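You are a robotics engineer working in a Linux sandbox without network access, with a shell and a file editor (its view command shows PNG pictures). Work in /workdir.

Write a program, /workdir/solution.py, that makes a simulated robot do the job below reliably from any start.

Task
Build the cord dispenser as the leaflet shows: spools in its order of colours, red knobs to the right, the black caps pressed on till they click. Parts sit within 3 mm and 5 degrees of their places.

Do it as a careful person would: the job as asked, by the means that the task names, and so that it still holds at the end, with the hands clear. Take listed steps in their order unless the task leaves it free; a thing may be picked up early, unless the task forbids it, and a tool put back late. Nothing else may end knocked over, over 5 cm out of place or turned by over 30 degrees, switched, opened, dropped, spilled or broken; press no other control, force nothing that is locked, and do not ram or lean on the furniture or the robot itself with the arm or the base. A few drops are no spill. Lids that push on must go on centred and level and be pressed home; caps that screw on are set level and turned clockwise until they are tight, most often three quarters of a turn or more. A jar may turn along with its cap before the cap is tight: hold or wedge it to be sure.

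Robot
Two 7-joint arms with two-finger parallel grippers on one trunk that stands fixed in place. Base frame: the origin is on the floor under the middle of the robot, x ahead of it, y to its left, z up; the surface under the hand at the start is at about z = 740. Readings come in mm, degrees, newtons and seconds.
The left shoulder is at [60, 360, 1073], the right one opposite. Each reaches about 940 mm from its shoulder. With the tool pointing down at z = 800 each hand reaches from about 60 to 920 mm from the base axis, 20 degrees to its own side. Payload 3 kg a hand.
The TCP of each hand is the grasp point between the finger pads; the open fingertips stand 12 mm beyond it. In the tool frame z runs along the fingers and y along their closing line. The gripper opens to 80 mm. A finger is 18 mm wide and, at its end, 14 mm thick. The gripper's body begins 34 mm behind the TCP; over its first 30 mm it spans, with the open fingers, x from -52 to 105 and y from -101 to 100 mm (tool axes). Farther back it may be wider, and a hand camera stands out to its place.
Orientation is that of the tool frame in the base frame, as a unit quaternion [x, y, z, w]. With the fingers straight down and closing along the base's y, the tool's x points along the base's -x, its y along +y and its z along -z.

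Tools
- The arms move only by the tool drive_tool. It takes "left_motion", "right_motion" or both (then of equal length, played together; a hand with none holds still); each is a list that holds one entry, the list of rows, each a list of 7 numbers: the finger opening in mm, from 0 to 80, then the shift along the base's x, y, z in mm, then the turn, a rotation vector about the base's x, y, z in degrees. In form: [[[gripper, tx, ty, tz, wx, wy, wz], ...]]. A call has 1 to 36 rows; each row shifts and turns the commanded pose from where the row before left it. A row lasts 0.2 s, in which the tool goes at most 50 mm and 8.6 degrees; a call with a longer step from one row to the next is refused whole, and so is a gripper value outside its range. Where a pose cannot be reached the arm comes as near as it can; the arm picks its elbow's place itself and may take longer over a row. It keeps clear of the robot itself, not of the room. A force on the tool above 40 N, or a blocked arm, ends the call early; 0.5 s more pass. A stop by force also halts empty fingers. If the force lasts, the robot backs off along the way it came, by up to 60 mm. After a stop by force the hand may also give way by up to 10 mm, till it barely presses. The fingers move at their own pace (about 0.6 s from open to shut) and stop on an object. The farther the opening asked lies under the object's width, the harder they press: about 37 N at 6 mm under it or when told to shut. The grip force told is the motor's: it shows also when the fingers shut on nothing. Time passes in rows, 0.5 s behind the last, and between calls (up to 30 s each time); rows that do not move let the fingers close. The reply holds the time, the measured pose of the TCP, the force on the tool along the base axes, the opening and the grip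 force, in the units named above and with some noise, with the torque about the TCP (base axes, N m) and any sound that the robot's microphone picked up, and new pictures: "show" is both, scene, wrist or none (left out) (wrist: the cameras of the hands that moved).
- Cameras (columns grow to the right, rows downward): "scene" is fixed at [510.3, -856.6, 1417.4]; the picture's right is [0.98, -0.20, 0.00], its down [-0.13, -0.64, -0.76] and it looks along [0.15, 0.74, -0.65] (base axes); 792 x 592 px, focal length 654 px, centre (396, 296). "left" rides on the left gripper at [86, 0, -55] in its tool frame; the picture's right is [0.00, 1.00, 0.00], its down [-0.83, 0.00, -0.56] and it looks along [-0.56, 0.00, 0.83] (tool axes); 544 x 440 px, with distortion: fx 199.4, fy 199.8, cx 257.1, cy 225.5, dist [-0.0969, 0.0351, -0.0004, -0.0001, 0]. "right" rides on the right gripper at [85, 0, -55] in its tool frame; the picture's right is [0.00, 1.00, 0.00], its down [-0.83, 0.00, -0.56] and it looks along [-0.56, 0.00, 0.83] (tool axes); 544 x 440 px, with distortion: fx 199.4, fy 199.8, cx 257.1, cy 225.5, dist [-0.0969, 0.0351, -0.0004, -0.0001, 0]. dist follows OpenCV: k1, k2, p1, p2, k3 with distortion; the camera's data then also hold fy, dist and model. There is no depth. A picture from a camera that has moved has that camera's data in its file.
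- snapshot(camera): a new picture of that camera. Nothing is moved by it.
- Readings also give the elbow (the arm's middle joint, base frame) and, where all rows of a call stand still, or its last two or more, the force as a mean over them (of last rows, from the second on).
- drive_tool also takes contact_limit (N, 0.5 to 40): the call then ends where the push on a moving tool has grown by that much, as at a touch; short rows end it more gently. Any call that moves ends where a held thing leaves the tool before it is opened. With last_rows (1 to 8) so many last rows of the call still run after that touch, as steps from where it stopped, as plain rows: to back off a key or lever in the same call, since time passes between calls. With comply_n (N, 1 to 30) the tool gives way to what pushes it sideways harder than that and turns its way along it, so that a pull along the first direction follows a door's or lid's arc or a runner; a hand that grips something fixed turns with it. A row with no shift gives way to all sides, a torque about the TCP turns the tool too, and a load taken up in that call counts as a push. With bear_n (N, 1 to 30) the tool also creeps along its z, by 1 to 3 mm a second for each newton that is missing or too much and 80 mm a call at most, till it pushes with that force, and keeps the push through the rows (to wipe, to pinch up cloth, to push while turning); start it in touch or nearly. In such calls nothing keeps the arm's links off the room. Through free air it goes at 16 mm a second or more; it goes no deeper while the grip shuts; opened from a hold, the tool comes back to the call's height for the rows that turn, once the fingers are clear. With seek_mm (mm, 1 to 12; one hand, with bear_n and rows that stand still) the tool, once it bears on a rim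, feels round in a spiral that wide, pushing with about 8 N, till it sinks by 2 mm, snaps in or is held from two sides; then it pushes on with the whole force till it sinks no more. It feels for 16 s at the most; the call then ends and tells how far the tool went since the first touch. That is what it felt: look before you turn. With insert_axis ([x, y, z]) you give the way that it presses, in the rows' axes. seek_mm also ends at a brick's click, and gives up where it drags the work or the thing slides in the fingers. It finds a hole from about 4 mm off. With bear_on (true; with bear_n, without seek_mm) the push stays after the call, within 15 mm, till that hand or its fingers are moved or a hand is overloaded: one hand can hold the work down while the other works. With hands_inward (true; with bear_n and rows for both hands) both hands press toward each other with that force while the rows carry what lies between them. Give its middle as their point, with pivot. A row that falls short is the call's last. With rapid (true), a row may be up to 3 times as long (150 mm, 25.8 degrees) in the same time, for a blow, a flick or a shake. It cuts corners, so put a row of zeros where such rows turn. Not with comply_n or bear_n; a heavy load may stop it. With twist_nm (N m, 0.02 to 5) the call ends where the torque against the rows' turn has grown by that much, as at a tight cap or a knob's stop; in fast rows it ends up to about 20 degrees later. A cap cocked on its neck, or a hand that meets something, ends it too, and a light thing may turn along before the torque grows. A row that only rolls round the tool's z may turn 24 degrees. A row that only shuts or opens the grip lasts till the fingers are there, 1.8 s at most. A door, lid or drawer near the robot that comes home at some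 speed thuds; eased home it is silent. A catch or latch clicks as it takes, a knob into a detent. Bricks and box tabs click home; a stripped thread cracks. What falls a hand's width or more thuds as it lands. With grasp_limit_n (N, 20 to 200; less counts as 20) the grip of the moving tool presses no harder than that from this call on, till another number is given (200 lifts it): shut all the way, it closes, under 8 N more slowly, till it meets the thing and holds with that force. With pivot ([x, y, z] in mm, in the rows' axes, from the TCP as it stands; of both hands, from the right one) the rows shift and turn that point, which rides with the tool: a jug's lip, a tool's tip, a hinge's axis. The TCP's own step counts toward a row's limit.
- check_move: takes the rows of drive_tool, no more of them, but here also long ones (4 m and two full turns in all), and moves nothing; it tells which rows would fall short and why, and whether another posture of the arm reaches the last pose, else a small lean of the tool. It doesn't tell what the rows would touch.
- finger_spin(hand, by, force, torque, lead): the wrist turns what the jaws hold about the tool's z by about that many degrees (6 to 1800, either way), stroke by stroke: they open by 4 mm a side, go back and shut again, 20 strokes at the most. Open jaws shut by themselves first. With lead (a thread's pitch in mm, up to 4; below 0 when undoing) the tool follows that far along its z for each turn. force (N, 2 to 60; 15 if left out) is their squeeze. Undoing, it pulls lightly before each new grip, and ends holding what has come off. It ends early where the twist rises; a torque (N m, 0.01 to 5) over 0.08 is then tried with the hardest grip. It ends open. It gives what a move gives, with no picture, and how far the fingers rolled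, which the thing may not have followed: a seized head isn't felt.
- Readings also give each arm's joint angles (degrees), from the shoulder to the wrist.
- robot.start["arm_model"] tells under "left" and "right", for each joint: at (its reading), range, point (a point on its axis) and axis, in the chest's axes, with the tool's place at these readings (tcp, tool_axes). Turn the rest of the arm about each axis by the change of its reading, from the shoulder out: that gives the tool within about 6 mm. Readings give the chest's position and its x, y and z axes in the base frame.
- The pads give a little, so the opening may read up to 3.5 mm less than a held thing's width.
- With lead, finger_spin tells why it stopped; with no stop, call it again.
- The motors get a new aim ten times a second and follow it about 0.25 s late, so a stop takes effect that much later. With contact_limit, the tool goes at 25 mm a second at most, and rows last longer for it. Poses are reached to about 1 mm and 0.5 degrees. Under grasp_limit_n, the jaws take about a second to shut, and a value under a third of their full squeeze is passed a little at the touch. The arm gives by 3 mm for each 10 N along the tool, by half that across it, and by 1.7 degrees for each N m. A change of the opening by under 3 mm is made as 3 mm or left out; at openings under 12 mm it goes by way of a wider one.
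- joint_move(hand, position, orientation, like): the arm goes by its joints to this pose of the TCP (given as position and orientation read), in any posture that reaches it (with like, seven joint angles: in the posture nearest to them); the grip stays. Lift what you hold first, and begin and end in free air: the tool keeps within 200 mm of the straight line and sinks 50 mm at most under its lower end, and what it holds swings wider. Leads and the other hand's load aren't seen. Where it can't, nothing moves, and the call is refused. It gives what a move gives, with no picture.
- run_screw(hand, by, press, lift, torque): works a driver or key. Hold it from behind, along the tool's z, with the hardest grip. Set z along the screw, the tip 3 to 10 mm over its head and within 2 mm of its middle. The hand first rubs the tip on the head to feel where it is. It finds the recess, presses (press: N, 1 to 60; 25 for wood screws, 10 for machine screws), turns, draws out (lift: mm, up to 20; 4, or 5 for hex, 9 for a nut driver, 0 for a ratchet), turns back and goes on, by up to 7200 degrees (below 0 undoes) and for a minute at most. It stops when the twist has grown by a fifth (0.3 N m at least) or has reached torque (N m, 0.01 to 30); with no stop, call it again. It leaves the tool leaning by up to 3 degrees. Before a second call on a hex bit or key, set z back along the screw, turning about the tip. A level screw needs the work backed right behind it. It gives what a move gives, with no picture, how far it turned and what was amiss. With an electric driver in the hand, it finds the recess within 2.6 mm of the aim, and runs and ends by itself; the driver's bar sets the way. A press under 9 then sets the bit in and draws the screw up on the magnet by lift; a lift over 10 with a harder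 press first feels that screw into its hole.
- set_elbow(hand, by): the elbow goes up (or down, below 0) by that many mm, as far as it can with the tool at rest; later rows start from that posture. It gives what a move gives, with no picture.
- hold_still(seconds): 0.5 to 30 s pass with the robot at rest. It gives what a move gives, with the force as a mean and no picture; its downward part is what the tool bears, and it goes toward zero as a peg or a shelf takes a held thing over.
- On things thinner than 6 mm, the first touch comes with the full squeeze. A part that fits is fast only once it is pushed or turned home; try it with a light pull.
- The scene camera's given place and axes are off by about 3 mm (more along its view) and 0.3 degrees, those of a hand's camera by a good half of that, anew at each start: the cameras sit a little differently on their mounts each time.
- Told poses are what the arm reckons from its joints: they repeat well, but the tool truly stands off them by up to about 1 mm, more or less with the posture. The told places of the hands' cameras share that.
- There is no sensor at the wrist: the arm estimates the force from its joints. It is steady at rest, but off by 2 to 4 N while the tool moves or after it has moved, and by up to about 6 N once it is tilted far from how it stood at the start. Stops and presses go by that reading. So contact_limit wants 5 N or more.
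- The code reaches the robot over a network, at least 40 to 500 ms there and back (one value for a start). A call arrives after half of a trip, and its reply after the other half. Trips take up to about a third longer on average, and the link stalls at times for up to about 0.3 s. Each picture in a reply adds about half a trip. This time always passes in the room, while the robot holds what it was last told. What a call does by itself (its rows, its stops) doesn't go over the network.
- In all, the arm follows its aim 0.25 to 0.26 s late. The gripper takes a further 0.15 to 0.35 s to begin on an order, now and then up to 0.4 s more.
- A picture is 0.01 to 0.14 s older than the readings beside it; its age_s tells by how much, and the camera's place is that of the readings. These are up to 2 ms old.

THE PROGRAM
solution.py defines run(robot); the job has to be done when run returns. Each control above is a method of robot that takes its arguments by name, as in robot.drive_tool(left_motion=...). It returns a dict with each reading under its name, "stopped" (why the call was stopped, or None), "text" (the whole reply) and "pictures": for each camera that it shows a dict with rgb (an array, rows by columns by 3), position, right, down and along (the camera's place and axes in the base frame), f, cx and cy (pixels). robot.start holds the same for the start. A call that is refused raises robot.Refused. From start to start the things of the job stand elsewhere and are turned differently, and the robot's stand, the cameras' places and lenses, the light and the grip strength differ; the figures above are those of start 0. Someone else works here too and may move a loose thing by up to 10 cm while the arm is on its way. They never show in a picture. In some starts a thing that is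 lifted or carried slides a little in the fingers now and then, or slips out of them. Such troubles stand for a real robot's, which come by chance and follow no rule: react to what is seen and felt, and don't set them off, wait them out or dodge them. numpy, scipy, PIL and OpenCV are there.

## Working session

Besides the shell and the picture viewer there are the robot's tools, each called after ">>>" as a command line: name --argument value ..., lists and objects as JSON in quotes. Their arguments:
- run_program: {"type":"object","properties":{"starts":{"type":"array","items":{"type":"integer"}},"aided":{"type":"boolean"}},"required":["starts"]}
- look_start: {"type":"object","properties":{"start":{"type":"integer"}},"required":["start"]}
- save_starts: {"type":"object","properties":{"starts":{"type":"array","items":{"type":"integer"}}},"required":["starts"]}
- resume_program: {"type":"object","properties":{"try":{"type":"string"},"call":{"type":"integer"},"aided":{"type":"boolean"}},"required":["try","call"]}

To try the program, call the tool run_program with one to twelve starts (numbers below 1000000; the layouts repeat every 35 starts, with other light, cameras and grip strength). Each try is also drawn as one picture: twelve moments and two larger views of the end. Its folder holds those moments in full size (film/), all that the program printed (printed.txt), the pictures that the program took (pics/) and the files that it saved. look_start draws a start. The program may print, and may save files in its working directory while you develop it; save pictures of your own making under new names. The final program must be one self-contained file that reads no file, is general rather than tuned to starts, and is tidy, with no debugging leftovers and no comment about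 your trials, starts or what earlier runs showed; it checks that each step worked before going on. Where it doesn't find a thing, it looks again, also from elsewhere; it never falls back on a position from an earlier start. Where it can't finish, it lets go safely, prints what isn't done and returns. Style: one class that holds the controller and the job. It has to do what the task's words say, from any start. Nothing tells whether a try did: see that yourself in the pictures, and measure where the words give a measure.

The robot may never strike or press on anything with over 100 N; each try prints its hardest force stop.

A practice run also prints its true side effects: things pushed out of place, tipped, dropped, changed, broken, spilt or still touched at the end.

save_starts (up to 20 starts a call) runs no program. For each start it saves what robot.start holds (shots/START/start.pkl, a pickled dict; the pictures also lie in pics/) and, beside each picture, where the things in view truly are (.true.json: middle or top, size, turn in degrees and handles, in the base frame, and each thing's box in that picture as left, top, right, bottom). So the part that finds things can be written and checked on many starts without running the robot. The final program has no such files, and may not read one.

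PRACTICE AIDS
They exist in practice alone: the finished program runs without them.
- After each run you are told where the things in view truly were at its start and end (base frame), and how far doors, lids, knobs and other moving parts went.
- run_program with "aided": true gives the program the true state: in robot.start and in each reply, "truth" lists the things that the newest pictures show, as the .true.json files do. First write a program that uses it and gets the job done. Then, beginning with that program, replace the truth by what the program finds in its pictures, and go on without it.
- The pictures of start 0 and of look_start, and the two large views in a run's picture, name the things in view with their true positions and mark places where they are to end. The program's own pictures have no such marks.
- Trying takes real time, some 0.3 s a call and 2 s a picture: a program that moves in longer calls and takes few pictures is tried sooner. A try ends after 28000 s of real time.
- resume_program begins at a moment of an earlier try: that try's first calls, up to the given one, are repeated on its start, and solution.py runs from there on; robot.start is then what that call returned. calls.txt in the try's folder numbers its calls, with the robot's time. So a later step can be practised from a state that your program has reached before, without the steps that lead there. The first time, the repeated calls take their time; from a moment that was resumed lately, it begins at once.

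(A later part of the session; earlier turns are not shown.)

```bash
cd /workdir; sed -n 800,1160p dev/job.py
```

```text
        for grip in grips:
            hold = grip.cost < least and best_hold(grip.hand, part, goals, grip.grasp.pose, grip.grasp.width + FINGER_ROOM,
                                                   obstacles, grip.pose)
            if hold and grip.cost + hold[0] < least:
                least, best = grip.cost + hold[0], grip
        return best

    def plan(self, part, goals, hands, start=None, **options):
        """The best grip that takes the part from start, or from where it lies, straight to the goals."""
        grips = [grip for grip in self.grips(part, part.pose if start is None else start, hands, **options) if not grip.grasp.give]
        return self.best_grip(part, grips, goals) if goals else next(iter(grips), None)

    def stances(self, part, place, rests):
        return [pose_at((*place[:2], TABLE + height), self.table[3] + turn, pitch, roll)
                for height, pitch, roll in rests for turn in (0, 180, 90, -90)]

    def resting_places(self, part):
        """Free poses in which the part can be left to be gripped anew: empty cradles, then open places on the table."""
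        cradles = [mate.cradle for mate in self.parts if mate.kind is part.kind and mate.cradle is not None]
        yield from sorted((cradle for cradle in cradles if all(distance(cradle, mate.pose) > 35 for mate in self.standing())),
                          key=lambda cradle: distance(cradle, part.pose))
        obstacles = self.obstacles(lambda mate: mate is part, table=False)
        places = [point_on(self.table, (x, y, 0)) for x in range(70, 330, 35) for y in range(-560, 360, 35)]
        places = [place for place in places if min(stretch(hand, pose_at(place)) for hand in HANDS) < REACH - 10]
        places.sort(key=lambda place: distance(place, part.pose) + distance(place, self.plinth))
        for rest, margin in product(part.kind.rests, (45, 22)):
            poses = (pose for place in places for pose in self.stances(part, place, [rest]))
            yield from islice((pose for pose in poses if not overlap(boxes_at(pose, part.kind.shape, margin), obstacles)), 60)

    def relay(self, part, tight, useful):
        """Takes the part to a useful resting place, if it can."""
        grips = self.grips(part, part.pose, sorted(HANDS, key=lambda hand: stretch(hand, pose_at(part.pose[:3]))), tight)
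        for rest in self.resting_places(part) if grips else ():
            grip = self.best_grip(part, grips, [rest])
            if grip and useful(settled(part, rest)):
                self.pick(part, grip)
                self.set_down(rest)
                return True
        return False

    def fetch(self, part, hands, seats, located=False):
        """Picks the part up so that it can go to these poses on the plinth; if need be, it first moves it or its neighbours."""
        def leads_on(rest):
            return self.plan(part, goals, hands, rest, tight=tight)

        def turns_over(rest):
            grips = self.grips(part, rest, HANDS, tight=True)
            return any(self.best_grip(part, grips, [stance]) and leads_on(settled(part, stance))
                       for stance in self.stances(part, rest, part.kind.rests))

        for attempt in range(7):
            if attempt or not located:
                self.locate(part)
            goals = [compose(self.plinth, seat) for seat in seats]
            if not self.plan(part, goals, hands) and self.plan(part, goals, hands, hopeful=True):
                for mate in self.neighbours(part, 130):
                    if mate.rough:
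                        self.locate(mate)
            for tight in (False, True):
                grip = self.plan(part, goals, hands, tight=tight)
                if grip:
                    self.pick(part, grip)
                    return grip.hand
                if self.relay(part, tight, leads_on):
                    break
            else:
                if not self.relay(part, True, turns_over):
                    self.make_room(part)
        raise Setback(f"no way to grip {part.name}")

    def neighbours(self, part, reach):
        return sorted((mate for mate in self.standing(part) if distance(mate.pose, part.pose) < reach),
                      key=lambda mate: distance(mate.pose, part.pose))

    def make_room(self, part):
        """Gives the fingers room round a part: slides it clear, or moves a loose neighbour or else the plinth away."""
        if part.kind is CHEEK and self.slide_clear(part):
            return
        for mate in self.neighbours(part, 75):
            if mate.kind is SPOOL and not (mate.local is not None and self.has_rod(mate)) or mate.kind is CAP and mate.local is None:
                self.locate(mate)
                if self.relay(mate, True, lambda rest: distance(rest, part.pose) > 70):
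                    return
        if self.cheeks[0].local is not None and part.pose[2] < PLINTH_TOP and distance(part.pose, self.plinth) < 220:
            away = shifted(self.plinth, 75 * unit((self.plinth - part.pose)[:3] * [1, 1, 0]))
            self.slide_plinth(next(self.plinth_sites(lambda site: distance(site, away)), self.plinth))
            self.locate(part)
            if self.relay(part, True, lambda rest: distance(rest, part.pose) > 70):
                return self.bring_plinth()
        raise Setback(f"no way to grip {part.name}")

    def slide_clear(self, cheek):
        """Presses the fingertips on a cheek that lies on its side, and slides it to an open place, if there is one."""
        along, face, _ = axes_of(*cheek.pose[3:]).T
        heading, obstacles = np.degrees(np.arctan2(along[1], along[0])), self.obstacles(lambda mate: mate is cheek, table=False)
        options = []
        for length, way in product(range(30, 181, 15), range(0, 360, 10)) if abs(face[2]) > 0.8 else ():
            shift = length * axes_of(heading + way)[:, 0]
            end = pose_at((*(cheek.pose[:3] + shift)[:2], TABLE + CHEEK_HALF[1]), heading, 0, 90)
            if point_in(self.table, end[:3])[0] > 45 and not overlap(boxes_at(end, [((0, 0, 0), CHEEK_HALF + (5, 0, 22))]), obstacles):
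                rubs = sum(overlap(boxes_at(shifted(cheek.pose, share * shift), CHEEK.shape, margin), obstacles)
                           for share, margin in product((0.2, 0.4, 0.6, 0.8), (-4, -1.5, 1)))
                options.append((length + 30 * rubs, shift, end))
        options.sort(key=lambda option: option[0])
        for (_, shift, end), hand, pitch, turn in product(options[:40], reversed(HANDS), (0, -22, 22), range(0, 360, 45)):
            start = pose_at(cheek.pose[:3] + 20 * Z, heading + turn, pitch)
            if all(stretch(hand, pose) < REACH and abs(wrist_turn(hand, pose)) < 150
                   and not overlap(boxes_at(pose, hand_shape(0)), obstacles)
                   for pose in (shifted(start, share * shift) for share in (0, 0.33, 0.67, 1))):
                self.travel(hand, shifted(start, 15 * Z), opening=0, rest=2)
                self.move(hand, shifted(start, -10 * Z), feel=7)
                self.drive({hand: self.rows(hand, [], rest=3) + self.rows(hand, [shifted(self.aim[hand], shift)], 6)}, bear_n=14)
                self.aim[hand], cheek.pose = self.measured(hand), end
                self.drive_on(hand, 45 * Z, speed=10)
                return True
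        return False

    def close_on(self, part, plan, together=False):
        """Lowers the open fingers round the part and shuts them."""
        hand, width = plan.hand, plan.grasp.width
        rise = heights(boxes_at(plan.start, part.kind.shape))[1] + 18 - plan.pose[2]
        above = shifted(plan.pose, rise * way_out(plan.pose))
        self.travel(hand, above, together=together, opening=min(plan.opening + 6 * (part.kind is CHEEK), 80), rest=2)
        self.correct(hand, above, 1.0)
        if self.move(hand, plan.pose, feel=11, rest=2):
            self.correct(hand, plan.pose, 1.2 if part.kind is SPOOL else 0.7)
        if distance(self.measured(hand), plan.pose) > 3.5 or not -3.5 - plan.grasp.give < self.grip(hand, 0) - width < 2.5:
            part.bad_grasps.append(plan.pose)
            self.open_and_leave(hand, width)
            raise Setback(f"the fingers did not get hold of {part.name}")

    def take(self, part, plan):
        """Notes how the part sits between the shut fingers."""
        held = compose(relative(self.measured(plan.hand), plan.pose) * [1, 0, 1, 0, 1, 0], inverse(plan.grasp.pose))
        width = self.reading[plan.hand + "_grip_width"] if plan.grasp.give else plan.grasp.width
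        self.load = Record(hand=plan.hand, part=part, width=width, origin=plan.start, gripped=held, held=held)
        part.local = None

    def pick(self, part, plan):
        self.close_on(part, plan)
        self.take(part, plan)
        if part.untouched and part.kind is not CHEEK and plan.start[2] > TABLE + 18:
            part.cradle = plan.start
        part.untouched = False
        self.drive_on(plan.hand, 24 * Z, speed=10)

    def note_slide(self, view):
        """Allows for it if a held cheek or rod has slid in the fingers; spools and caps are set by feel."""
        if self.load and self.load.part.kind in (CHEEK, ROD):
            view.blocks = []
            held, score = measure_slide(view, self.load.part, self.load.gripped)
            if score > 0.55:
                self.load.held = held

    def holding_at(self, pose, near=None):
        """The hand's pose at which the held part has this pose: the best one, or the one most like near."""
        load = self.load
        best = near is None and best_hold(load.hand, load.part, [pose], inverse(load.held), load.width + FINGER_ROOM,
                                          self.obstacles(), self.aim[load.hand])
        if best:
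            return best[1]
        options = [way[0] for way in holds(load.hand, load.part, [pose], inverse(load.held))]
        if not options:
            raise Setback(f"{load.part.name} cannot be taken there")
        return min(options, key=lambda hold: angle_between(hold, self.aim[load.hand] if near is None else near))

    def arrive(self, hand, where):
        """Takes the hand to where() near the plinth, and sees whether the plinth and the held part are still as they were."""
        self.see_plinth(hand)
        view = self.travel(hand, where(), show=True)
        if not self.plinth_stays(view):
            self.see_plinth(hand, again=True)
            view = self.travel(hand, where(), show=True)
        self.note_slide(view)

    def set_down(self, pose):
        hand, kind = self.load.hand, self.load.part.kind
        self.note_slide(self.travel(hand, shifted(self.holding_at(pose), 40 * Z), show=kind in (CHEEK, ROD)))
        target = self.holding_at(pose)
        if kind is CHEEK and pose[2] > TABLE + 35 and abs(axes_of(*pose[3:])[2, 2]) > 0.9:
            self.ease_in(hand, target)
        else:
            self.settle(hand, shifted(target, 18 * Z), speed=8)
            self.move(hand, shifted(target, -Z), feel=8, rest=2)
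        self.let_go(settled(self.load.part, pose))

    def let_go(self, pose, local=None):
        load, self.load = self.load, None
        load.part.pose, load.part.local, load.part.lost = pose, local, False
        self.open_and_leave(load.hand, load.width)

    def open_and_leave(self, hand, width):
        self.opening[hand] = width + FINGER_ROOM
        self.play(hand, self.rows(hand, [], rest=5) + self.rows(hand, [shifted(self.aim[hand], 42 * way_out(self.aim[hand]))], 10))

    def lose(self):
        """The held part is gone; it is to be sought under the hand."""
        load, self.load = self.load, None
        load.part.pose, load.part.lost = compose(self.measured(load.hand), load.held), True
        if load.part.kind is not ROD or not self.threaded(load.part):
            load.part.pose[2] = TABLE + 22

    # ---------------------------------------------------------------- looking

    def find_mount(self, hand):
        """A first measure of how the hand's camera sits, from its own finger pads."""
        picture = self.reading["pictures"][hand]
        self.gains[hand] = white_balance(picture)
        view = make_view(picture, self.reading[hand + "_position"], self.reading[hand + "_grip_width"], np.zeros(6))
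        self.mount[hand] = best_of(fit([view], lambda mount, view: pad_outline(mounted(view, mount)), [0.8 * a, b, 0.6 * a, 0, 0, 0],
                                       [4, 4, 4, 0.1, 0.1, 0.2], widths=(5, 3, 2, 2)) for a, b in product((-3, 0, 3), repeat=2))[0]

    def view(self, hand):
        return make_view(self.reading["pictures"][hand], self.reading[hand + "_position"], self.reading[hand + "_grip_width"],
                         self.mount[hand], self.gains[hand])

    def look_from(self, hand, pose):
        """A picture from this pose, or from as near it as the hand can safely go."""
        while stretch(hand, pose) > REACH - 6:
            pose = shifted(pose, 5 * unit(SHOULDERS[hand] - pose[:3]) * [1, 1, 0])
        while pose[2] < 1000 and not self.free(hand, [pose], 80):
            pose = shifted(pose, 8 * Z)
        return self.travel(hand, pose, opening=80, show=True)

    def look_at(self, hand, target, heading, gap, pitch=0.0):
        ahead = axes_of(heading, pitch) @ DOWN @ (CAMERA_PLACE + gap * CAMERA_AXES[:, 2])
        return self.look_from(hand, pose_at(target - ahead, heading, pitch))

    # ----------------------------------------------------------------- moving

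    def measured(self, hand):
        axes = Rotation.from_quat(self.reading[hand + "_orientation"]).as_matrix() @ DOWN
        return pose_from(self.reading[hand + "_position"], axes, self.aim[hand][3])

    def rows(self, hand, poses, speed=40, spin=7.5, rest=0, start=None):
        """Rows that lead the hand through these poses, each with the pose at which it leaves the hand."""
        rows, last = [], self.aim[hand] if start is None else start
        for pose in poses:
            pose = unwound(hand, last, pose)
            turn = max(abs(pose[3] - last[3]), angle_between(last, pose)) + np.abs(pose[4:] - last[4:]).max() / 2
            for step in blend(last, pose, int(max(distance(last, pose) / speed, turn / spin)) + 2)[1:]:
                twist = Rotation.from_matrix(axes_of(*step[3:]) @ axes_of(*last[3:]).T).as_rotvec()
                rows.append(([self.opening[hand], *(step - last)[:3], *np.degrees(twist)], step))
                last = step
        return rows + [([self.opening[hand], 0, 0, 0, 0, 0, 0], last)] * rest

    def drive(self, rows, **options):
        """Plays each hand's rows, and tells whether they were stopped."""
        try:
            self.reading = self.robot.drive_tool(
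                **{hand + "_motion": [[[float(value) for value in row] for row, _ in own]] for hand, own in rows.items()}, **options)
        except self.robot.Refused as refusal:
            raise Setback(str(refusal))
        self.clicks += any(line.startswith("heard") and ("snap" in line or "click" in line) for line in self.reading["text"].splitlines())
        for hand, own in rows.items():
            self.aim[hand] = own[-1][1]
            if self.reading["stopped"]:
                self.aim[hand] = self.measured(hand)
        if self.load and (self.reading[self.load.hand + "_grip_width"] < self.load.width - 5
                          or "left the tool" in (self.reading["stopped"] or "")):
            name = self.load.part.name
            self.lose()
            raise Setback(f"{name} slipped out of the fingers")
        return bool(self.reading["stopped"])

    def play(self, hand, rows, feel=None, show=False):
        """With feel, it goes slowly and gives False where it meets that many newtons; with show, it ends with a picture."""
        for first in range(0, len(rows), 36):
            options = {"contact_limit": feel} if feel else {"show": "wrist"} if show and first + 36 >= len(rows) else {}
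            if self.drive({hand: rows[first:first + 36]}, **options):
                if feel:
                    return False
                raise Setback(f"the {hand} hand was stopped: {self.reading['stopped']}")
        return True

    def move(self, hand, *poses, speed=40, spin=7.5, rest=0, feel=None):
        return self.play(hand, self.rows(hand, poses, min(speed, 4) if feel else speed, spin, rest), feel)

    def move_both(self, goals, speed, rest=0):
        """Moves the hands together, and tells whether they were stopped."""
        rows = {hand: self.rows(hand, [goals[hand]], speed) for hand in HANDS}
        count = max(map(len, rows.values())) + rest
        return self.drive({hand: own + self.rows(hand, [], rest=count - len(own), start=own[-1][1]) for hand, own in rows.items()})

    def drive_on(self, hand, shift, **options):
        return self.move(hand, shifted(self.aim[hand], shift), **options)

    def settle(self, hand, pose, **options):
        self.move(hand, pose, rest=2, **options)
        self.correct(hand, pose)

    def correct(self, hand, pose, leeway=0.5):
        """Brings the hand from near this pose to within leeway of it, if its joints allow."""
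        if distance(self.aim[hand], pose) > 0.1:
            self.move(hand, pose, speed=8, rest=2)
        for _ in range(4):
            error = unwound(hand, self.aim[hand], pose) - self.measured(hand)
            if np.abs(error / [1, 1, 1, 0.7, 0.7, 0.7]).max() < leeway or np.abs(error).max() > 8:
                break
            self.move(hand, self.aim[hand] + 0.7 * error, speed=8, rest=2)
        if distance(self.measured(hand), pose) > 3 or angle_between(self.measured(hand), pose) > 3:
            raise Setback(f"the {hand} hand does not reach its place")
        self.aim[hand] = (self.measured(hand) + unwound(hand, self.aim[hand], pose)) / 2

    def grip(self, hand, opening):
        self.opening[hand] = opening
        for _ in range(2):
            if not self.drive({hand: self.rows(hand, [], rest=5)}):
                break
        return self.reading[hand + "_grip_width"]

    def free(self, hand, poses, opening):
        """Whether the hand, and what it holds, keeps well clear of everything at these poses, even if that sinks in the fingers."""
        obstacles = np.vstack([self.obstacles(), boxes_at(pose_at((0, 0, TABLE)), [((0, 0, 0), (2000, 2000, 32))])])
        for pose in poses:
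            boxes = [boxes_at(pose, hand_shape(opening), 8)]
            if self.load and self.load.hand == hand:
                held = compose(pose, self.load.held)
                boxes += [boxes_at(shifted(held, -sunk * Z), self.load.part.kind.shape, 8) for sunk in (0, 18)]
            if overlap(np.vstack(boxes), obstacles):
                return False
        return True

    def travel(self, hand, pose, together=False, opening=None, rest=0, show=False):
        """Goes up as far as needed, across and down to this pose. Unless the hands work together, the other makes way."""
        start = self.aim[hand]
        pose = unwound(hand, start, pose)
        path = blend(start, pose, int(distance(start, pose) / 14 + abs(pose[3] - start[3]) / 8) + 2)
        gaps = path[:, :2] - self.aim[other(hand)][:2]
        if not together and ((np.linalg.norm(gaps, axis=1) < 270) | (SIDES[hand] * gaps[:, 1] > -150)).any():
            self.park(other(hand))
        loaded = self.load and self.load.hand == hand
        opening = self.opening[hand] if loaded or opening is None else opening
        for level in np.arange(min(start[2], pose[2], 1000), 1008, 8):
            path[:, 2] = np.linspace(max(start[2], level), max(pose[2], level), len(path))
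            if self.free(hand, path, max(opening, self.opening[hand])):
                break
        rows = self.rows(hand, [path[0]], 20, rest=1) if path[0, 2] > start[2] + 1 else []
        self.opening[hand] = opening
        descends = path[-1, 2] > pose[2] + 1
        rows += self.rows(hand, [path[-1]], 28 if loaded else 40, 6 if loaded else 7.5, 2 * descends, rows[-1][1] if rows else None)
        rows += self.rows(hand, [pose], 12, rest=2 if show else rest, start=rows[-1][1])
        self.play(hand, rows, show=show)
        if (show or rest > 1) and (distance(self.measured(hand), pose) > 2 or angle_between(self.measured(hand), pose) > 1.5):
            self.aim[hand] = self.measured(hand)
        return self.view(hand) if show else None

    def park(self, hand):
        if distance(self.aim[hand], PARKING[hand]) > 5:
            self.travel(hand, PARKING[hand], together=True, opening=80)


def run(robot):
    Assembler(robot).build()
```

```bash
cd /workdir; cat w/ev.sh w/st.sh w/tr.sh w/cheekrun.py w/droprun.py w/stub.py; cat dev/harness.py; cat w/bench.py; cat w/ed.py; cat w/build.py
```

```text
#!/bin/bash
# ev.sh RUNPREFIX : setbacks and verdicts
for f in /workdir/runs/$1*/trace.txt; do echo "$(basename $(dirname $f)): $(grep SETBACK $f | sed 's/^ *\([0-9]*\) .*SETBACK \(the \)\?/\1:/' | cut -c1-55 | tr '\n' '|') $(grep VERDICT $f | sed 's/.*VERDICT//; s/|.*//' | cut -c1-120)"; done
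#!/bin/bash
# st.sh run from to : story only
awk -v a=${2:-0} -v b=${3:-99999} '$1+0>=a && $1+0<=b' /workdir/runs/$1/trace.txt | grep -A1 --no-group-separator "locate \|close_on\|set_down\|SETBACK\|slide_\|make_room\|DROP\|heard\|stopped\|force" | grep "true-est.*yaw\|close_on\|set_down\|SETBACK\|slide_\|make_room\|DROP\|heard\|stopped\|force" | sed 's/^ *\([0-9]*\) *[0-9.]* */\1 /; s/  */ /g; s/\[ /[/g; s/\. / /g' | cut -c1-${4:-150}
#!/bin/bash
# tr.sh run from to
awk -v a=${2:-0} -v b=${3:-99999} '$1+0>=a && $1+0<=b' /workdir/runs/$1/trace.txt | grep -v "measure \[\|examine \|plinth_stays v\|= True\|^.\{12\} *= \[ *[0-9]\|note_slide v\|bring_plinth $" | cut -c1-${4:-200}
import sys,random
sys.path.insert(0,'/workdir/dev')
import harness
from harness import *
class Done(Exception): pass
class T(Traced):
    patience=7
    def build(s):
        s.drops={p.name:random.uniform(0.2,0.95) for p in s.cheeks}
        try: super().build()
        except Done: pass
    def lay_row(s,row): raise Done
def run(robot): random.seed(int(robot.start['pictures']['left']['rgb'].sum())); harness.run(robot,T)
import sys,random
sys.path.insert(0,'/workdir/dev')
import harness
from harness import *
class T(Traced):
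    patience=16
    def build(s):
        parts=random.sample(list(s.spools.values()),3)+[random.choice(s.rods),random.choice(s.caps)]
        s.drops={p.name:random.uniform(0.1,0.95) for p in parts}
        super().build()
def run(robot): random.seed(int(robot.start['pictures']['left']['rgb'].sum())); harness.run(robot,T)
import sys
sys.path.insert(0,'/workdir/dev')
from harness import run
"""Dev only: traces the job, logs views and truth, prints a verdict."""
import pickle,traceback,functools,time
import job
from job import *
np.set_printoptions(precision=1,suppress=True,linewidth=250)
NAMES=dict(cherry='red',canary='yellow',iris='purple',fern='green',cobalt='blue',tangerine='orange')
def short(a):
    if isinstance(a,Record):
        if hasattr(a,'name'): return a.name[4:]
        if hasattr(a,'cost'): return f'plan({a.hand} {a.grasp.pose} at {a.pose} cost {a.cost:.0f})'
        if hasattr(a,'rgb'): return f'v{getattr(a,"n","")}'
        return '..'
    if isinstance(a,(list,tuple)): return '['+' '.join(map(short,a))+']'
    if callable(a): return getattr(a,'__name__','f')
    if isinstance(a,(float,np.floating)): return f'{a:.2f}'
    return str(a)
TRACED='find_parts read_order set_cheek ease_in bring_plinth set_spool set_rod thread centre_rod set_cap slip_on press_home survey see_plinth plinth_stays cheek_stands locate examine facing_bore fetch close_on note_slide set_down let_go lose recover back_plinth put_finger nudge press_down finish cheek_error make_room slide_clear slide_plinth'.split()
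import io
KINDS=dict(SPOOL=SPOOL,CAP=CAP,ROD=ROD,CHEEK=CHEEK)
def dumps(o):
    f=io.BytesIO(); p=pickle.Pickler(f); p.persistent_id=lambda x: next((n for n,k in KINDS.items() if k is x),None); p.dump(o); return f.getvalue()
def state(run,call,name=None):
    c,n,b=[e for e in pickle.load(open(f'/workdir/runs/{run}/states.pkl','rb')) if e[0]<=call and name in(None,e[1])][-1]
    u=pickle.Unpickler(io.BytesIO(b)); u.persistent_load=KINDS.get; s=Assembler.__new__(Assembler); s.__dict__.update(u.load()); return s
class Traced(Assembler):
    def __init__(s,robot):
        s.f=open('trace.txt','w'); s.depth=0; s.log=[]; s.calls=0; s.truth={}; s.events=[]; s.states=[]; s.last=None
        s.note(robot.start)
        for name in ("measure_slide","measure_cheek"):
            setattr(job,name,s.wrapf(name,getattr(job,name)))
        for k in (SPOOL,CAP,ROD): k.measure=s.wrapf('measure',k.measure)
        super().__init__(robot)
    def wrapf(s,name,f):
        def g(*a):
            r=f(*a); s.say(f'{name} {short(a[0])} -> {short(r)}'); return r
        return g
    def say(s,t): s.f.write(f'{s.calls:4d} {getattr(s,"reading",{}).get("time_s",0):6.1f} '+' '*s.depth+t+'\n'); s.f.flush()
    def note(s,r):
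        for n in set(t['name'] for t in r.get('truth') or []):
            new=[t for t in r['truth'] if t['name']==n]; old=s.truth.get(n,[])
            if len(new)==1 and len(old)==2: new.append(max(old,key=lambda t:np.linalg.norm(np.subtract(t['centre'],new[0]['centre']))))
            s.truth[n]=new
    def true_of(s,part,near):
        n={v:k+' cord spool' for k,v in NAMES.items()}[part.colour] if part.kind is SPOOL else 'rod cap' if part.kind is CAP else 'spool rod' if part.kind is ROD else 'dispenser cheek'
        c=point_on(near,(85,0,0)) if part.kind is ROD else near[:3]
        if n not in s.truth: return ''
        t=min(s.truth[n],key=lambda t:distance(np.array(t['centre']),c))
        return f'true-est {point_in(pose_at(c,*near[3:]),t["centre"])} yaw {t["yaw"]} tilt {t["tilt"]}'
    def drive(s,rows,**o):
        s.calls+=1
        try: return super().drive(rows,**o)
        finally:
            r=s.reading; s.note(r); heard=[l for l in r['text'].split('\n') if l.startswith('heard')]
            if r['stopped'] or heard or s.loud: s.say('  '+' '.join(f'{h} {s.measured(h)} F {r[h+"_force"]} w {r[h+"_grip_width"]}' for h in rows)+f' {(r["stopped"] or "")[:70]} {heard or ""}')
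            for h in rows:
                if len(rows)==1 and 'contact_limit' not in o and distance(s.aim[h],s.measured(h))>2.5 and not any(rows[h][-1][0][1:]) : s.say(f'  OFF {h} aim {s.aim[h]} by {s.measured(h)-s.aim[h]} j {np.round(r[h+"_joint angles"])} '+' '.join(l for l in r['text'].split('\n') if ': [' not in l and 'grip_w' not in l and 'finger_f' not in l and 'time_s' not in l)[:200])
            if s.watch and s.loud:
                q=s.robot.snapshot(camera=s.watch_cam or list(rows)[0]); s.note(q)
                s.say('     '+' | '.join(f'{t["name"].split()[-1]} {np.round(point_in(s.plinth,t["centre"])).astype(int)} {t["tilt"]} {t.get("foot_top_z")}' for t in q['truth'] if any(t['name'].endswith(w) for w in s.watch) and distance(np.array(t['centre']),s.plinth)<125))
    drops={}; patience=8
    def play(s,hand,rows,feel=None,show=False):
        """drops: part name -> share of its next long carry at which the fingers open."""
        L=s.load
        if L and L.hand==hand and L.part.name in s.drops and not feel and np.linalg.norm((rows[-1][1]-s.aim[hand])[:2])>45:
            moving=[i for i,(r,_) in enumerate(rows) if np.hypot(r[1],r[2])>1]
            k=moving[int(s.drops.pop(L.part.name)*len(moving))]
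            if k<30:
                rows=[([L.width+14 if i>=max(k-2,0) else r[0],*r[1:]],p) for i,(r,p) in enumerate(rows[:k+2])]
                s.say(f'DROP {L.part.name} row {k}'); s.load=None; s.drive({hand:rows}); s.load=L
                s.opening[hand]=0; s.lose(); s.drive({hand:s.rows(hand,[],rest=3)})
                raise Setback(f'{L.part.name} was dropped')
        return super().play(hand,rows,feel,show)
    loud=False; watch=(); watch_cam=None
    def span(s,left):
        r=super().span(left); s.say(f'span {r:.1f} F {s.reading["left_force"]} {s.reading["right_force"]}'); return r
    def view(s,hand):
        v=super().view(hand); r=s.reading; v.n=len(s.log)
        s.log.append(dict(tag=s.last,h=hand,pic=r['pictures'][hand],read={k:x for k,x in r.items() if k!='pictures'},mount=s.mount[hand].copy(),gains=s.gains[hand],call=s.calls,
            plinth=None if s.plinth is None else s.plinth.copy(),load=s.load and dict(name=s.load.part.name,held=s.load.held,gripped=s.load.gripped)))
        return v
    def after(s,name,a):
        if name=='see_plinth' and 'dispenser plinth' in s.truth:
            t=s.truth['dispenser plinth'][0]; return f' plinth {s.plinth[:4]} true-est {np.r_[t["centre"][:2],t["yaw"]]-s.plinth[[0,1,3]]} '+' '.join(f'{p.colour} {p.local[:4]}' for p in s.spools.values() if p.local is not None)
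        if name=='locate': return f' {a[0].pose} '+s.true_of(a[0],a[0].pose)
        if name in('note_slide','arrive') and s.load: return f' held-gripped {relative(s.load.gripped,s.load.held)} '+s.true_of(s.load.part,compose(s.measured(s.load.hand),s.load.held))
        if name=='close_on': return f' w {s.reading[a[1].hand+"_grip_width"]}'
        return ''
    def verdict(s):
        if not s.truth: return 'no truth'
        for cam in ('scene','left','right'): s.note(s.robot.snapshot(camera=cam))
        t=s.truth['dispenser plinth'][0]; P=pose_at((*t['centre'][:2],768),t['yaw']); out=[]; worst=0; far=0
        def err(t,c,tilt):
            e=point_in(P,t['centre'])-c; return np.linalg.norm(e),e,max(abs(t['tilt']-tilt),abs(wrap(t['yaw']-P[3],90)))
        for n,c,tilt in [('dispenser cheek',(x,0,13.7),0) for x in (73.5,-73.5)]+[(k+' cord spool',(45.7*i,y,14.3),90) for k,i,y in [('fern',-1,28),('cobalt',0,28),('iris',1,28),('cherry',-1,-28),('tangerine',0,-28),('canary',1,-28)]]+[(n,(x,y,13.8),90) for n,x in (('spool rod',3.8),('rod cap',-89.2)) for y in (28,-28)]:
            d,e,a=min((err(t,c,tilt) for t in s.truth[n]),key=lambda r:r[0]); s.say(f'{n} {e} {a}'); worst=max(worst,d)
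            if d>30: far+=1
            elif d>2.4 or a>3: out.append(f'{n} {e} {a:.0f}')
        return f'worst {worst:.1f} far {far} '+'; '.join(out)
def trace(name):
    f=getattr(Assembler,name)
    def g(s,*a,**k):
        if name=='see_plinth' and s.plinth_seen_by==a[0] and not k: return None
        if name in('fetch','bring_plinth','recover','close_on'): s.states.append((s.calls,name,dumps({k:v for k,v in s.__dict__.items() if k not in('robot','f','log','states','reading') and not callable(v)})))
        s.say(name+' '+' '.join(map(short,a))); s.depth+=1; last,s.last=s.last,name
        try:
            r=f(s,*a,**k); x=s.after(name,a)
            if x or r is not None: s.say('= '+('' if r is None else short(r))+x)
            return r
        except Setback as e:
            if not hasattr(e,'told'): e.told=1; s.say(f'SETBACK {e}'); s.events.append(f'{s.calls}:{str(e)[:45]}')
            if len(s.events)>s.patience: raise RuntimeError('too many setbacks')
            raise
        finally: s.depth-=1; s.last=last
    setattr(Traced,name,g)
for n in TRACED: trace(n)
def run(robot,cls=Traced):
    s=cls(robot)
    try: s.build()
    except Exception: s.say(traceback.format_exc()); print('CRASH',traceback.format_exc()[-200:])
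    try: v=s.verdict()
    except Exception as e: v=repr(e)
    s.say(f'VERDICT {v} | {s.events}'); print(v[:200],len(s.events))
    pickle.dump(s.log,open('data.pkl','wb')); pickle.dump(s.states,open('states.pkl','wb'))
def resume(robot,run,call,script,name=None,watch=()):
    """script(s) is run from the state saved at that call; watch: true things to print after each call."""
    old=state(run,call,name); assert old.calls==call,old.calls
    s=Traced.__new__(Traced); s.__dict__.update(old.__dict__)
    s.robot,s.reading,s.f,s.log,s.states,s.depth,s.events=robot,robot.start,open('trace.txt','w'),[],[],0,[]
    job.measure_slide=s.wrapf('measure_slide',job.measure_slide)
    for k in (SPOOL,CAP,ROD): k.measure=s.wrapf('measure',k.measure)
    s.watch=watch
    try: script(s)
    except Exception: s.say(traceback.format_exc()); print('CRASH',traceback.format_exc()[-200:])
    try: v=s.verdict()
    except Exception as e: v=repr(e)
    s.say(f'VERDICT {v} | {s.events}'); print(v[:300],s.events[:6])
    pickle.dump(s.log,open('data.pkl','wb')); pickle.dump(s.states,open('states.pkl','wb'))
"""Offline: random resting poses of a dropped part, and whether fetch finds a route."""
import sys,time,collections; sys.path.insert(0,'/workdir/dev')
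from harness import *
class Sim(Assembler):
    def locate(s,part): part.rough=False
    def pick(s,part,g): s.did.append(f'{part.name[4:7]}:{g.hand[0]}{g.grasp.pose[[0,2,3,4]].astype(int)}{"T" if g.opening<g.grasp.width+9 else ""}'); s.p=part; part.local=None
    def set_down(s,rest): s.p.pose=settled(s.p,rest); s.did.append(f'>{rest.astype(int)}')
    def slide_plinth(s,site): s.did+=['plinth',str((site-s.plinth)[:2].astype(int))]; s.move_plinth(site)
    def travel(s,hand,pose,**k): s.aim[hand]=pose
    def move(s,*a,**k): pass
    def drive(s,*a,**k): s.did+=['drag',str(sum(np.array(r[1:3]) for r,_ in list(a[0].values())[0]).astype(int))]
    def measured(s,hand): return s.aim[hand]
def level(s,p,r):
    for b,half,top in ((s.plinth,PLINTH_HALF,775),(s.spool_board,SPOOL_BOARD_HALF,750.8 if r>12 else 748),(s.rod_board,ROD_BOARD_HALF,748)):
        if (np.abs(point_in(b,p[:3])[:2])<half).all(): return top+r
    return 740+r
def drop(s,part,rng):
    ob=s.obstacles(lambda m:m is part,table=False); a=part.pose[:3].copy(); b=(part.goal if part.goal is not None else s.plinth)[:3]
    while 1:
        stand=rng.random()<{id(SPOOL):0.12,id(CAP):0.3}.get(id(part.kind),0)
        r=(22.3 if stand else 14.5) if part.kind is SPOOL else 9 if stand else 10
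        p=pose_at(a+(b-a)*rng.random()+rng.normal(0,30,3),rng.uniform(-180,180),rng.choice([90,-90])*stand-2.1*(part.kind is ROD)); p[2]=level(s,p,r)
        if part.kind is CHEEK:
            flat=rng.random()<0.7; r=4.5 if flat else 30.5; p=pose_at(p[:3],part.pose[3]+rng.normal(0,15),0,90*flat); p[2]=level(s,p,r)
        hit=lambda p: overlap(boxes_at(p,part.kind.shape,-0.6),ob)
        if hit(p) or point_in(s.table,p[:3])[0]<20: continue
        if rng.random()<0.7:
            w=axes_of(p[3])[:,1]*rng.choice([-1,1])*(0.3 if part.kind is CHEEK else 1)
            for _ in range(40):
                if hit(shifted(p,w)): break
                p=shifted(p,w)
        if abs(level(s,p,r)-p[2])<1 and point_in(s.table,p[:3])[0]>15: return p
def main(kind,n,seed=0):
    rng=np.random.default_rng(seed); cnt=collections.Counter(); t0=time.time()
    runs=['033_start%d'%i for i in (4,5,8,9,10,11,12)]
    for i in range(n):
        run=runs[i%7]; calls=[]
        for l in open(f'/workdir/runs/{run}/trace.txt'):
            if ' fetch ' in l and kind in l: calls.append((int(l.split()[0]),'the '+' '.join(l.split()[3:5])))
        call,name=calls[rng.integers(len(calls))]
        s=state(run,call,'fetch'); s.__class__=Sim; s.did=[]; part=next(p for p in s.parts if p.name==name)
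        for p in s.standing():
            if p.rough and p.kind in(SPOOL,CAP): p.pose[3:]=s.spool_board[3:]; p.pose[2]=765.3 if p.kind is SPOOL else 761
        for p in s.parts:
            p.untouched=p.local is None and p is not part; p.cradle=None
        part.cradle=part.pose.copy() if kind!='cheek' else None
        for p,c in zip(s.spools.values(),getattr(s,'cradles',[])):
            if p is not part and kind=='spool': p.cradle=compose(s.spool_board,c)
        part.pose=p=drop(s,part,rng)
        hands,seats={'spool':(HANDS,[part.seat]),'cap':(('left',),None),'rod':(('right',),None),'cheek':(('right','left'),[part.seat])}[kind]
        if kind=='cap': seats=[shifted(part.seat,-2*X),shifted(part.seat,-20*X)]
        if kind=='rod': seats=[part.seat,shifted(part.seat,(ROD_TIP+28)*X)]
        t=time.time()
        try: s.fetch(part,hands,seats); r=f'ok{len(s.did)//2}'
        except Setback: r='FAIL'
        cnt[r]+=1
        if r=='FAIL' or '-v' in sys.argv: print(i,run,call,name,p,'plinth',point_in(s.plinth,p[:3])[:2],'board',point_in(s.spool_board,p[:3])[:2],r,' '.join(s.did)[:150],f'{time.time()-t:.1f}s')
    print(cnt,f'{time.time()-t0:.0f}s')
if __name__=='__main__': main(sys.argv[1],int(sys.argv[2]))
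def sub(path,old,new,count=1):
    p='/workdir/dev/'+path; s=open(p).read()
    assert s.count(old)>=1,('missing',old[:60])
    assert count==0 or s.count(old)==count,('count',s.count(old),old[:60])
    open(p,'w').write(s.replace(old,new))
def between(path,a,b,new):
    p='/workdir/dev/'+path; s=open(p).read()
    assert s.count(a)==1,('a',s.count(a),a)
    i=s.index(a); j=s.index(b,i+len(a))
    open(p,'w').write(s[:i]+new+s[j:])
"""Concatenates dev/core, see, job into one file."""
import re,sys
parts=[open(f'/workdir/dev/{n}.py').read() for n in ('core','see','job')]
body=[re.sub(r'^(?:(?:from|import) .*\n)+\n*','',p) for p in parts]
head='''"""Builds the cord dispenser: cheeks into the plinth, spools in the leaflet's order, rods from the right, caps from the left.

A pose is (x, y, z, heading, pitch, roll) in mm and degrees. Everything is found with the hand cameras.
"""
from contextlib import suppress
from itertools import combinations, islice, permutations, product

import cv2
import numpy as np
from scipy.spatial.transform import Rotation

'''
open(sys.argv[1] if len(sys.argv)>1 else '/workdir/solution.py','w').write(head+'\n\n'.join(body))
```

```bash
cd /workdir; w/ev.sh 037 2>&1 | cut -c1-220 | head -90
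```

```text
037_start17: 17:right cheek was dropped|56:left cheek was dropped|104:no way to grip the left cheek|150:no way to grip the left cheek|196:no way to grip the left cheek|242:no way to grip the left cheek|288:no way to grip
037_start21: 18:right cheek was dropped|73:no way to grip the right cheek|120:no way to grip the right cheek|156:no way to grip the right cheek|162:no way to grip the right cheek|168:no way to grip the right cheek|174:no
037_start22: 18:right cheek was dropped|77:left cheek was dropped|95:no way to grip the left cheek|111:no way to grip the left cheek|127:no way to grip the left cheek|143:no way to grip the left cheek|161:no way to grip 
037_start24: 16:right cheek was dropped|58:left cheek was dropped|115:no way to grip the left cheek|  worst 335.8 far 10 dispenser cheek [-1.5 -0.6  0.3] 180 
037_start31: 17:right cheek was dropped|60:fingers did not get hold of the right cheek|107:left cheek was dropped|  worst 327.7 far 10  
037_start32: 16:right cheek was dropped|55:left cheek was dropped|  worst 318.6 far 10  
037_start33: 17:right cheek was dropped|100:left cheek was dropped|  worst 334.7 far 10  
037_start34: 18:right cheek was dropped|70:fingers did not get hold of the right cheek|114:left cheek was dropped|  worst 422.4 far 10  
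```

```bash
cd /workdir; w/st.sh 037_start31 0 110 170; echo; w/st.sh 037_start34 0 120 170
```

```text
10 close_on right cheek plan(right [0 0 11 0 8 0.] at [790.9 -324.9 792.2 -6.6 8 0 ] cost 6)
15 DROP the right cheek row 9
17 SETBACK the right cheek was dropped
33 make_room right cheek
33 slide_clear right cheek
36 close_on red spool plan(left [0 0 4 90 0 0.] at [767.4 129.7 769.3 0.2 2 0 ] cost 16)
41 set_down [744.7 313.2 754.5 -0.5 0 0 ]
55 close_on right cheek plan(left [32 11.3 0 -48 0 -90 ] at [780.8 169.4 776 89.6 -33.5 -1.5] cost 23)
60 SETBACK the fingers did not get hold of the right cheek
76 close_on right cheek plan(right [0 0 11 0 8 0.] at [735.3 -216.5 781.8 34.4 8 -0 ] cost 5)
90 slide_plinth [669.4 -43.2 768 -90.5 0 0 ]
91 close_on right cheek plan(right [0 0 11 0 8 0.] at [761.2 -146.5 793.3 35.4 8 0 ] cost 5)
100 close_on left cheek plan(right [0 0 11 0 8 0.] at [781.5 -404.4 792.2 -6.3 8 0 ] cost 6)
105 DROP the left cheek row 19
107 SETBACK the left cheek was dropped

10 close_on right cheek plan(right [0 0 11 0 8 0.] at [830.6 -326 792.2 1.2 8 0 ] cost 6)
16 DROP the right cheek row 9
18 SETBACK the right cheek was dropped
26 make_room right cheek
26 slide_clear right cheek
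29 close_on yellow spool plan(left [0 0 4 90 0 0.] at [877 129.2 768.9 -178.9 -25 -0 ] cost 29)
34 set_down [825 315 754.5 0 0 0 ]
40 make_room right cheek
40 slide_clear right cheek
42 close_on red spool plan(left [0 0 7.5 0 0 0 ] at [815.9 129 772.8 -90.3 0 2 ] cost 3)
46 set_down [720 315 754.5 0 0 0 ]
63 close_on right cheek plan(left [32 11.6 0 -36 0 -90 ] at [803.5 170.6 768.6 91.9 -26.1 2.9] cost 46)
70 SETBACK the fingers did not get hold of the right cheek
83 close_on right cheek plan(right [0 0 11 0 8 0.] at [794.4 -208.7 781.6 2.7 8 0 ] cost 6)
97 slide_plinth [681.8 -24 768 -90 0 0 ]
98 close_on right cheek plan(right [0 0 11 0 8 0.] at [773.1 -134.9 793 0.6 8 0 ] cost 7)
107 close_on left cheek plan(right [0 0 11 0 8 0.] at [831.4 -406 792.2 1.3 8 0 ] cost 6)
112 DROP the left cheek row 17
114 SETBACK the left cheek was dropped
```

```bash
cd /workdir; w/st.sh 037_start17 56 150 170; echo; w/st.sh 037_start21 0 80 170; echo;  w/st.sh 037_start22 77 112 170
```

```text
56 SETBACK the left cheek was dropped
64 make_room left cheek
64 slide_clear left cheek
66 right [754.7 -254.7 771.8 183.4 -0.1 -0.1] F [0.5, 0.9, 0.1] w 0.0 stopped in row 7 (right hand): the force on the tool changed by as muc 
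70 make_room left cheek
70 slide_clear left cheek
72 right [798 -175.3 763.6 184.4 -22 -0.2] F [0.1, 0.8, 1.1] w 0.0 stopped in row 6 (right hand): the force on the tool changed by as muc 
76 make_room left cheek
76 slide_clear left cheek
78 right [831.6 -180.4 763.4 184.3 -21.8 0 ] F [-0.2, 0.3, -0.4] w 0.0 stopped in row 7 (right hand): the force on the tool changed by as muc 
82 make_room left cheek
82 slide_clear left cheek
84 right [808.1 -179.5 763.5 184.6 -22 -0 ] F [-1.7, 1.4, 0.0] w 0.0 stopped in row 7 (right hand): the force on the tool changed by as muc 
88 make_room left cheek
88 slide_clear left cheek
90 right [836 -169 763.3 184.9 -21.4 0.1] F [-0.1, 3.1, 0.7] w 0.0 stopped in row 7 (right hand): the force on the tool changed by as muc 
94 make_room left cheek
94 slide_clear left cheek
96 right [811.7 -170.9 760.9 185 0 0.1] F [-0.5, 0.3, -1.4] w 0.0 stopped in row 7 (right hand): the force on the tool changed by as muc 
100 make_room left cheek
100 slide_clear left cheek
102 right [782.8 -175.7 760.9 185.2 0.2 -0.1] F [-0.2, 0.3, 0.5] w 0.0 stopped in row 7 (right hand): the force on the tool changed by as muc 
104 SETBACK no way to grip the left cheek
110 make_room left cheek
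110 slide_clear left cheek
112 right [813.1 -177.9 761 184.7 0 0.3] F [0.5, -0.4, -0.1] w 0.0 stopped in row 7 (right hand): the force on the tool changed by as muc 
116 make_room left cheek
116 slide_clear left cheek
118 right [783.8 -180 761 185.2 -0.2 -0.1] F [-0.5, 0.2, 0.0] w 0.0 stopped in row 7 (right hand): the force on the tool changed by as muc 
122 make_room left cheek
122 slide_clear left cheek
124 right [815.8 -177.3 760.9 184.9 -0 -0.1] F [-0.2, 0.7, 0.0] w 0.0 stopped in row 7 (right hand): the force on the tool changed by as muc 
128 make_room left cheek
128 slide_clear left cheek
130 right [784.2 -179.4 760.9 185.3 -0.3 0 ] F [0.0, -0.1, 0.8] w 0.0 stopped in row 7 (right hand): the force on the tool changed by as muc 
134 make_room left cheek
134 slide_clear left cheek
136 right [815.7 -177.6 760.9 185.2 -0.1 -0.1] F [0.2, 1.5, -1.0] w 0.0 stopped in row 7 (right hand): the force on the tool changed by as muc 
140 make_room left cheek
140 slide_clear left cheek
142 right [787.1 -179.3 760.9 185.2 -0.2 0.1] F [1.7, 0.6, 0.2] w 0.0 stopped in row 7 (right hand): the force on the tool changed by as muc 
146 make_room left cheek
146 slide_clear left cheek
148 right [818.2 -180.6 760.8 184.9 -0.1 -0.2] F [-0.9, 1.0, 0.8] w 0.0 stopped in row 7 (right hand): the force on the tool changed by as muc 
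150 SETBACK no way to grip the left cheek

10 close_on right cheek plan(right [0 0 11 0 8 0.] at [788.6 -353.9 792.3 -0.7 8 0 ] cost 6)
16 DROP the right cheek row 5
18 SETBACK the right cheek was dropped
26 make_room right cheek
26 slide_clear right cheek
28 right [777.4 -303.4 772 -0.8 0 0 ] F [-0.2, 0.6, 0.4] w 0.0 stopped in row 7 (right hand): the force on the tool changed by as muc 
29 right [798.9 -248.5 761.1 -0.9 0.1 -0.1] F [-1.4, -0.2, 1.0] w 0.0 stopped in row 15 (right hand): the force on the tool passed its limit 
39 make_room right cheek
39 slide_clear right cheek
41 right [797.6 -255.6 761.1 -1.1 0 0 ] F [-2.8, 0.7, 3.6] w 0.0 stopped in row 7 (right hand): the force on the tool changed by as muc 
45 make_room right cheek
45 slide_clear right cheek
47 right [819.3 -233.3 763.7 133.9 -22.2 0.2] F [0.1, -0.1, -0.9] w 0.0 stopped in row 7 (right hand): the force on the tool changed by as muc 
51 make_room right cheek
51 slide_clear right cheek
53 right [840.6 -213.8 763.7 134 -22.2 -0 ] F [0.6, 0.6, -1.9] w 0.0 stopped in row 7 (right hand): the force on the tool changed by as muc 
57 make_room right cheek
57 slide_clear right cheek
59 right [837.7 -187 763.8 134.5 -21.7 0.1] F [1.0, -0.3, -1.2] w 0.0 stopped in row 7 (right hand): the force on the tool changed by as muc 
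63 make_room right cheek
63 slide_clear right cheek
65 right [819 -212.7 763.9 129.1 -22.1 -0 ] F [-1.2, 3.1, 0.7] w 0.0 stopped in row 7 (right hand): the force on the tool changed by as muc 
69 make_room right cheek
69 slide_clear right cheek
71 right [831.2 -188.2 763.7 129.2 -22.5 -0.1] F [0.5, 1.1, -0.8] w 0.0 stopped in row 7 (right hand): the force on the tool changed by as muc 
73 SETBACK no way to grip the right cheek
80 make_room right cheek
80 slide_clear right cheek
 File "/workdir/dev/job.py", line 889, in make_room
 self.make_room(part)

77 SETBACK the left cheek was dropped
85 make_room left cheek
85 slide_clear left cheek
85 slide_plinth [657.8 -18 768 -90 0 0 ]
86 close_on right cheek plan(right [0 0 11 0 8 0.] at [682 -97.4 792.8 -1.1 8 0 ] cost 7)
95 SETBACK no way to grip the left cheek
101 make_room left cheek
101 slide_clear left cheek
101 slide_plinth [657.8 -18 768 -90 0 0 ]
102 close_on right cheek plan(right [0 0 11 0 8 0.] at [659.9 -90.8 793 -0.8 8 0 ] cost 7)
111 SETBACK no way to grip the left cheek
```

```bash
cd /workdir; w/tr.sh 037_start31 16 78 190 | head -70; cat w/why.py w/hist.py
```

```text
  16   53.0  lose 
  17   54.6  SETBACK the right cheek was dropped
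  17   54.6 recover 
  19   56.7 set_cheek right cheek
  19   56.7  see_plinth right
  21   63.0   = [v9 v10] plinth [718.8 -88.1 768.7 -54.8] true-est [ 0.2  0.1 -0.2] 
  21   63.0  fetch right cheek [right left] [[73.5  0.  13.7 90.   0.   0. ]]
  21   63.0   locate right cheek
  23   68.3     measure_cheek [v11 v12] -> [[ 780.1   81.2  771.  -173.3    4.3  -26.7] 0.69]
  25   76.8     measure_cheek [v13 v14] -> [[802.9 124.7 759.8 198.6  27.9  57.5] 0.59]
  25   76.8    survey 0
  28   89.7     = [v15 v16 v17]
  30  100.4     measure_cheek [v18 v19] -> [[746.1  58.2 792.3 -11.6   6.1  25.9] 0.65]
  33  110.9     measure_cheek [v20 v21] -> [[785.4 164.6 753.1 -92.8   1.6 -86.5] 0.63]
  33  110.9    =  [785.4 164.6 753.1 -92.8   1.6 -86.5] true-est [381.7 -18.7 -40. ] yaw -56.0 tilt 0
  33  110.9   make_room right cheek
  33  110.9    slide_clear right cheek
  33  110.9     = False
  33  110.9    locate red spool
  36  123.5     =  [767.5 129.7 765.3  90.2   0.    0. ] true-est [ 0.3  0.5 -0.3] yaw 0.0 tilt 90
  36  123.5    close_on red spool plan(left [ 0.  0.  4. 90.  0.  0.] at [767.4 129.7 769.3   0.2   2.    0. ] cost 16)
  40  134.2     =  w 44.6
  41  135.4    set_down [744.7 313.2 754.5  -0.5   0.    0. ]
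  42  140.8     note_slide None
  42  140.8      =  held-gripped [ 0.  0.  0.  0. -0. -0.] true-est [ 1.  -0.4  0.7] yaw -85.0 tilt 90
  44  144.5     let_go [744.7 313.2 754.5  -0.5   0.    0. ]
  45  147.5   locate right cheek
  47  154.3     measure_cheek [v24 v25] -> [[928.6  -0.2 774.5 153.8  47.2  73.3] 0.55]
  47  154.3    survey 0
  50  166.4     = [v26 v27 v28]
  52  177.8     measure_cheek [v29 v30] -> [[ 929.2  -74.6  779.3 -130.4  -22.1  -16.6] 0.60]
  55  188.2     measure_cheek [v31 v32] -> [[781.1 141.3 757.   -6.  -84.2 -75.5] 0.63]
  55  188.2    =  [781.1 141.3 757.   -6.  -84.2 -75.5] true-est [ 342.7 -103.   -42.4] yaw -56.0 tilt 0
  55  188.2   close_on right cheek plan(left [ 32.   11.3   0.  -48.    0.  -90. ] at [780.8 169.4 776.   89.6 -33.5  -1.5] cost 23)
  60  204.3    SETBACK the fingers did not get hold of the right cheek
  60  204.3 recover 
  62  207.1 set_cheek right cheek
  62  207.1  see_plinth right
  64  212.1   = [v33 v34] plinth [718.9 -88.2 768.7 -54.9] true-est [ 0.1  0.2 -0.1] 
  64  212.1  fetch right cheek [right left] [[73.5  0.  13.7 90.   0.   0. ]]
  64  212.1   locate right cheek
  67  223.6     measure_cheek [v35 v36] -> [[785.1 150.2 767.    0.9   0.   -0. ] 0.42]
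  67  223.6    survey 0
  70  234.9     = [v37 v38 v39]
  72  247.4     measure_cheek [v40 v41] -> [[ 752.1  233.3  799.7 -136.8  -40.4  -70.4] 0.60]
  74  255.1     measure_cheek [v42 v43] -> [[ 736.3 -216.9  770.8 -144.8    0.     0. ] 0.85]
  76  263.1     measure_cheek [v44 v45] -> [[ 735.3 -216.5  770.8 -145.6    0.     0. ] 0.85]
  76  263.1    =  [ 735.3 -216.5  770.8 -145.6    0.     0. ] true-est [-0.8  0.  -0.8] yaw -56.0 tilt 0
  76  263.1   close_on right cheek plan(right [ 0.  0. 11.  0.  8.  0.] at [ 735.3 -216.5  781.8   34.4    8.    -0. ] cost 5)
import sys; sys.path.insert(0,'/workdir/dev')
from harness import *
def why(s,part,hand,poses,gs=None,room=2,roll=25,n=1):
    names=['spoolboard','rodboard','leaflet','plinth','table']+[p.name[4:] for p in s.standing() if p is not part for _ in p.kind.shape]
    ob=s.obstacles(lambda m:m is part)
    for g in gs or part.kind.grasps+part.kind.spare_grasps:
        ways=list(holds(hand,part,poses,g.pose,roll)); res=[]
        for way in ways:
            hits={(['palm','cam','back','wrist','f','fu','f','fu'][i],n) for h in way for i,b in enumerate(boxes_at(h,hand_shape(g.width+room))) for n,o in zip(names,ob) if overlap(b[None],o[None])}
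            res.append((len(hits),abs(way[0][4])+abs(way[0][5]),way[0],hits))
        res.sort(key=lambda r:r[:2])
        print(' grasp',g.pose[[0,2,3,4]],len(ways),'ways',*(f'{r[2][3:]} {r[3]}' for r in res[:n]))
import sys,pickle,numpy as np
d=pickle.load(open(f'/workdir/runs/{sys.argv[1]}/data.pkl','rb'))
lo,hi=(int(sys.argv[2]),int(sys.argv[3])) if len(sys.argv)>3 else (0,1e9)
seen={}
for i,e in enumerate(d):
    for t in e['read'].get('truth') or []:
        c=np.array(t['centre']); L=seen.setdefault(t['name'],[])
        if not any(np.abs(c-o).max()<1.5 for o in L):
            if L and lo<=e['call']<=hi and (len(sys.argv)<5 or any(k in t['name'] for k in sys.argv[4:])): print(f"v{i} call {e['call']} {t['name']} {c} yaw {t['yaw']} tilt {t['tilt']}")
            L.append(c)
```

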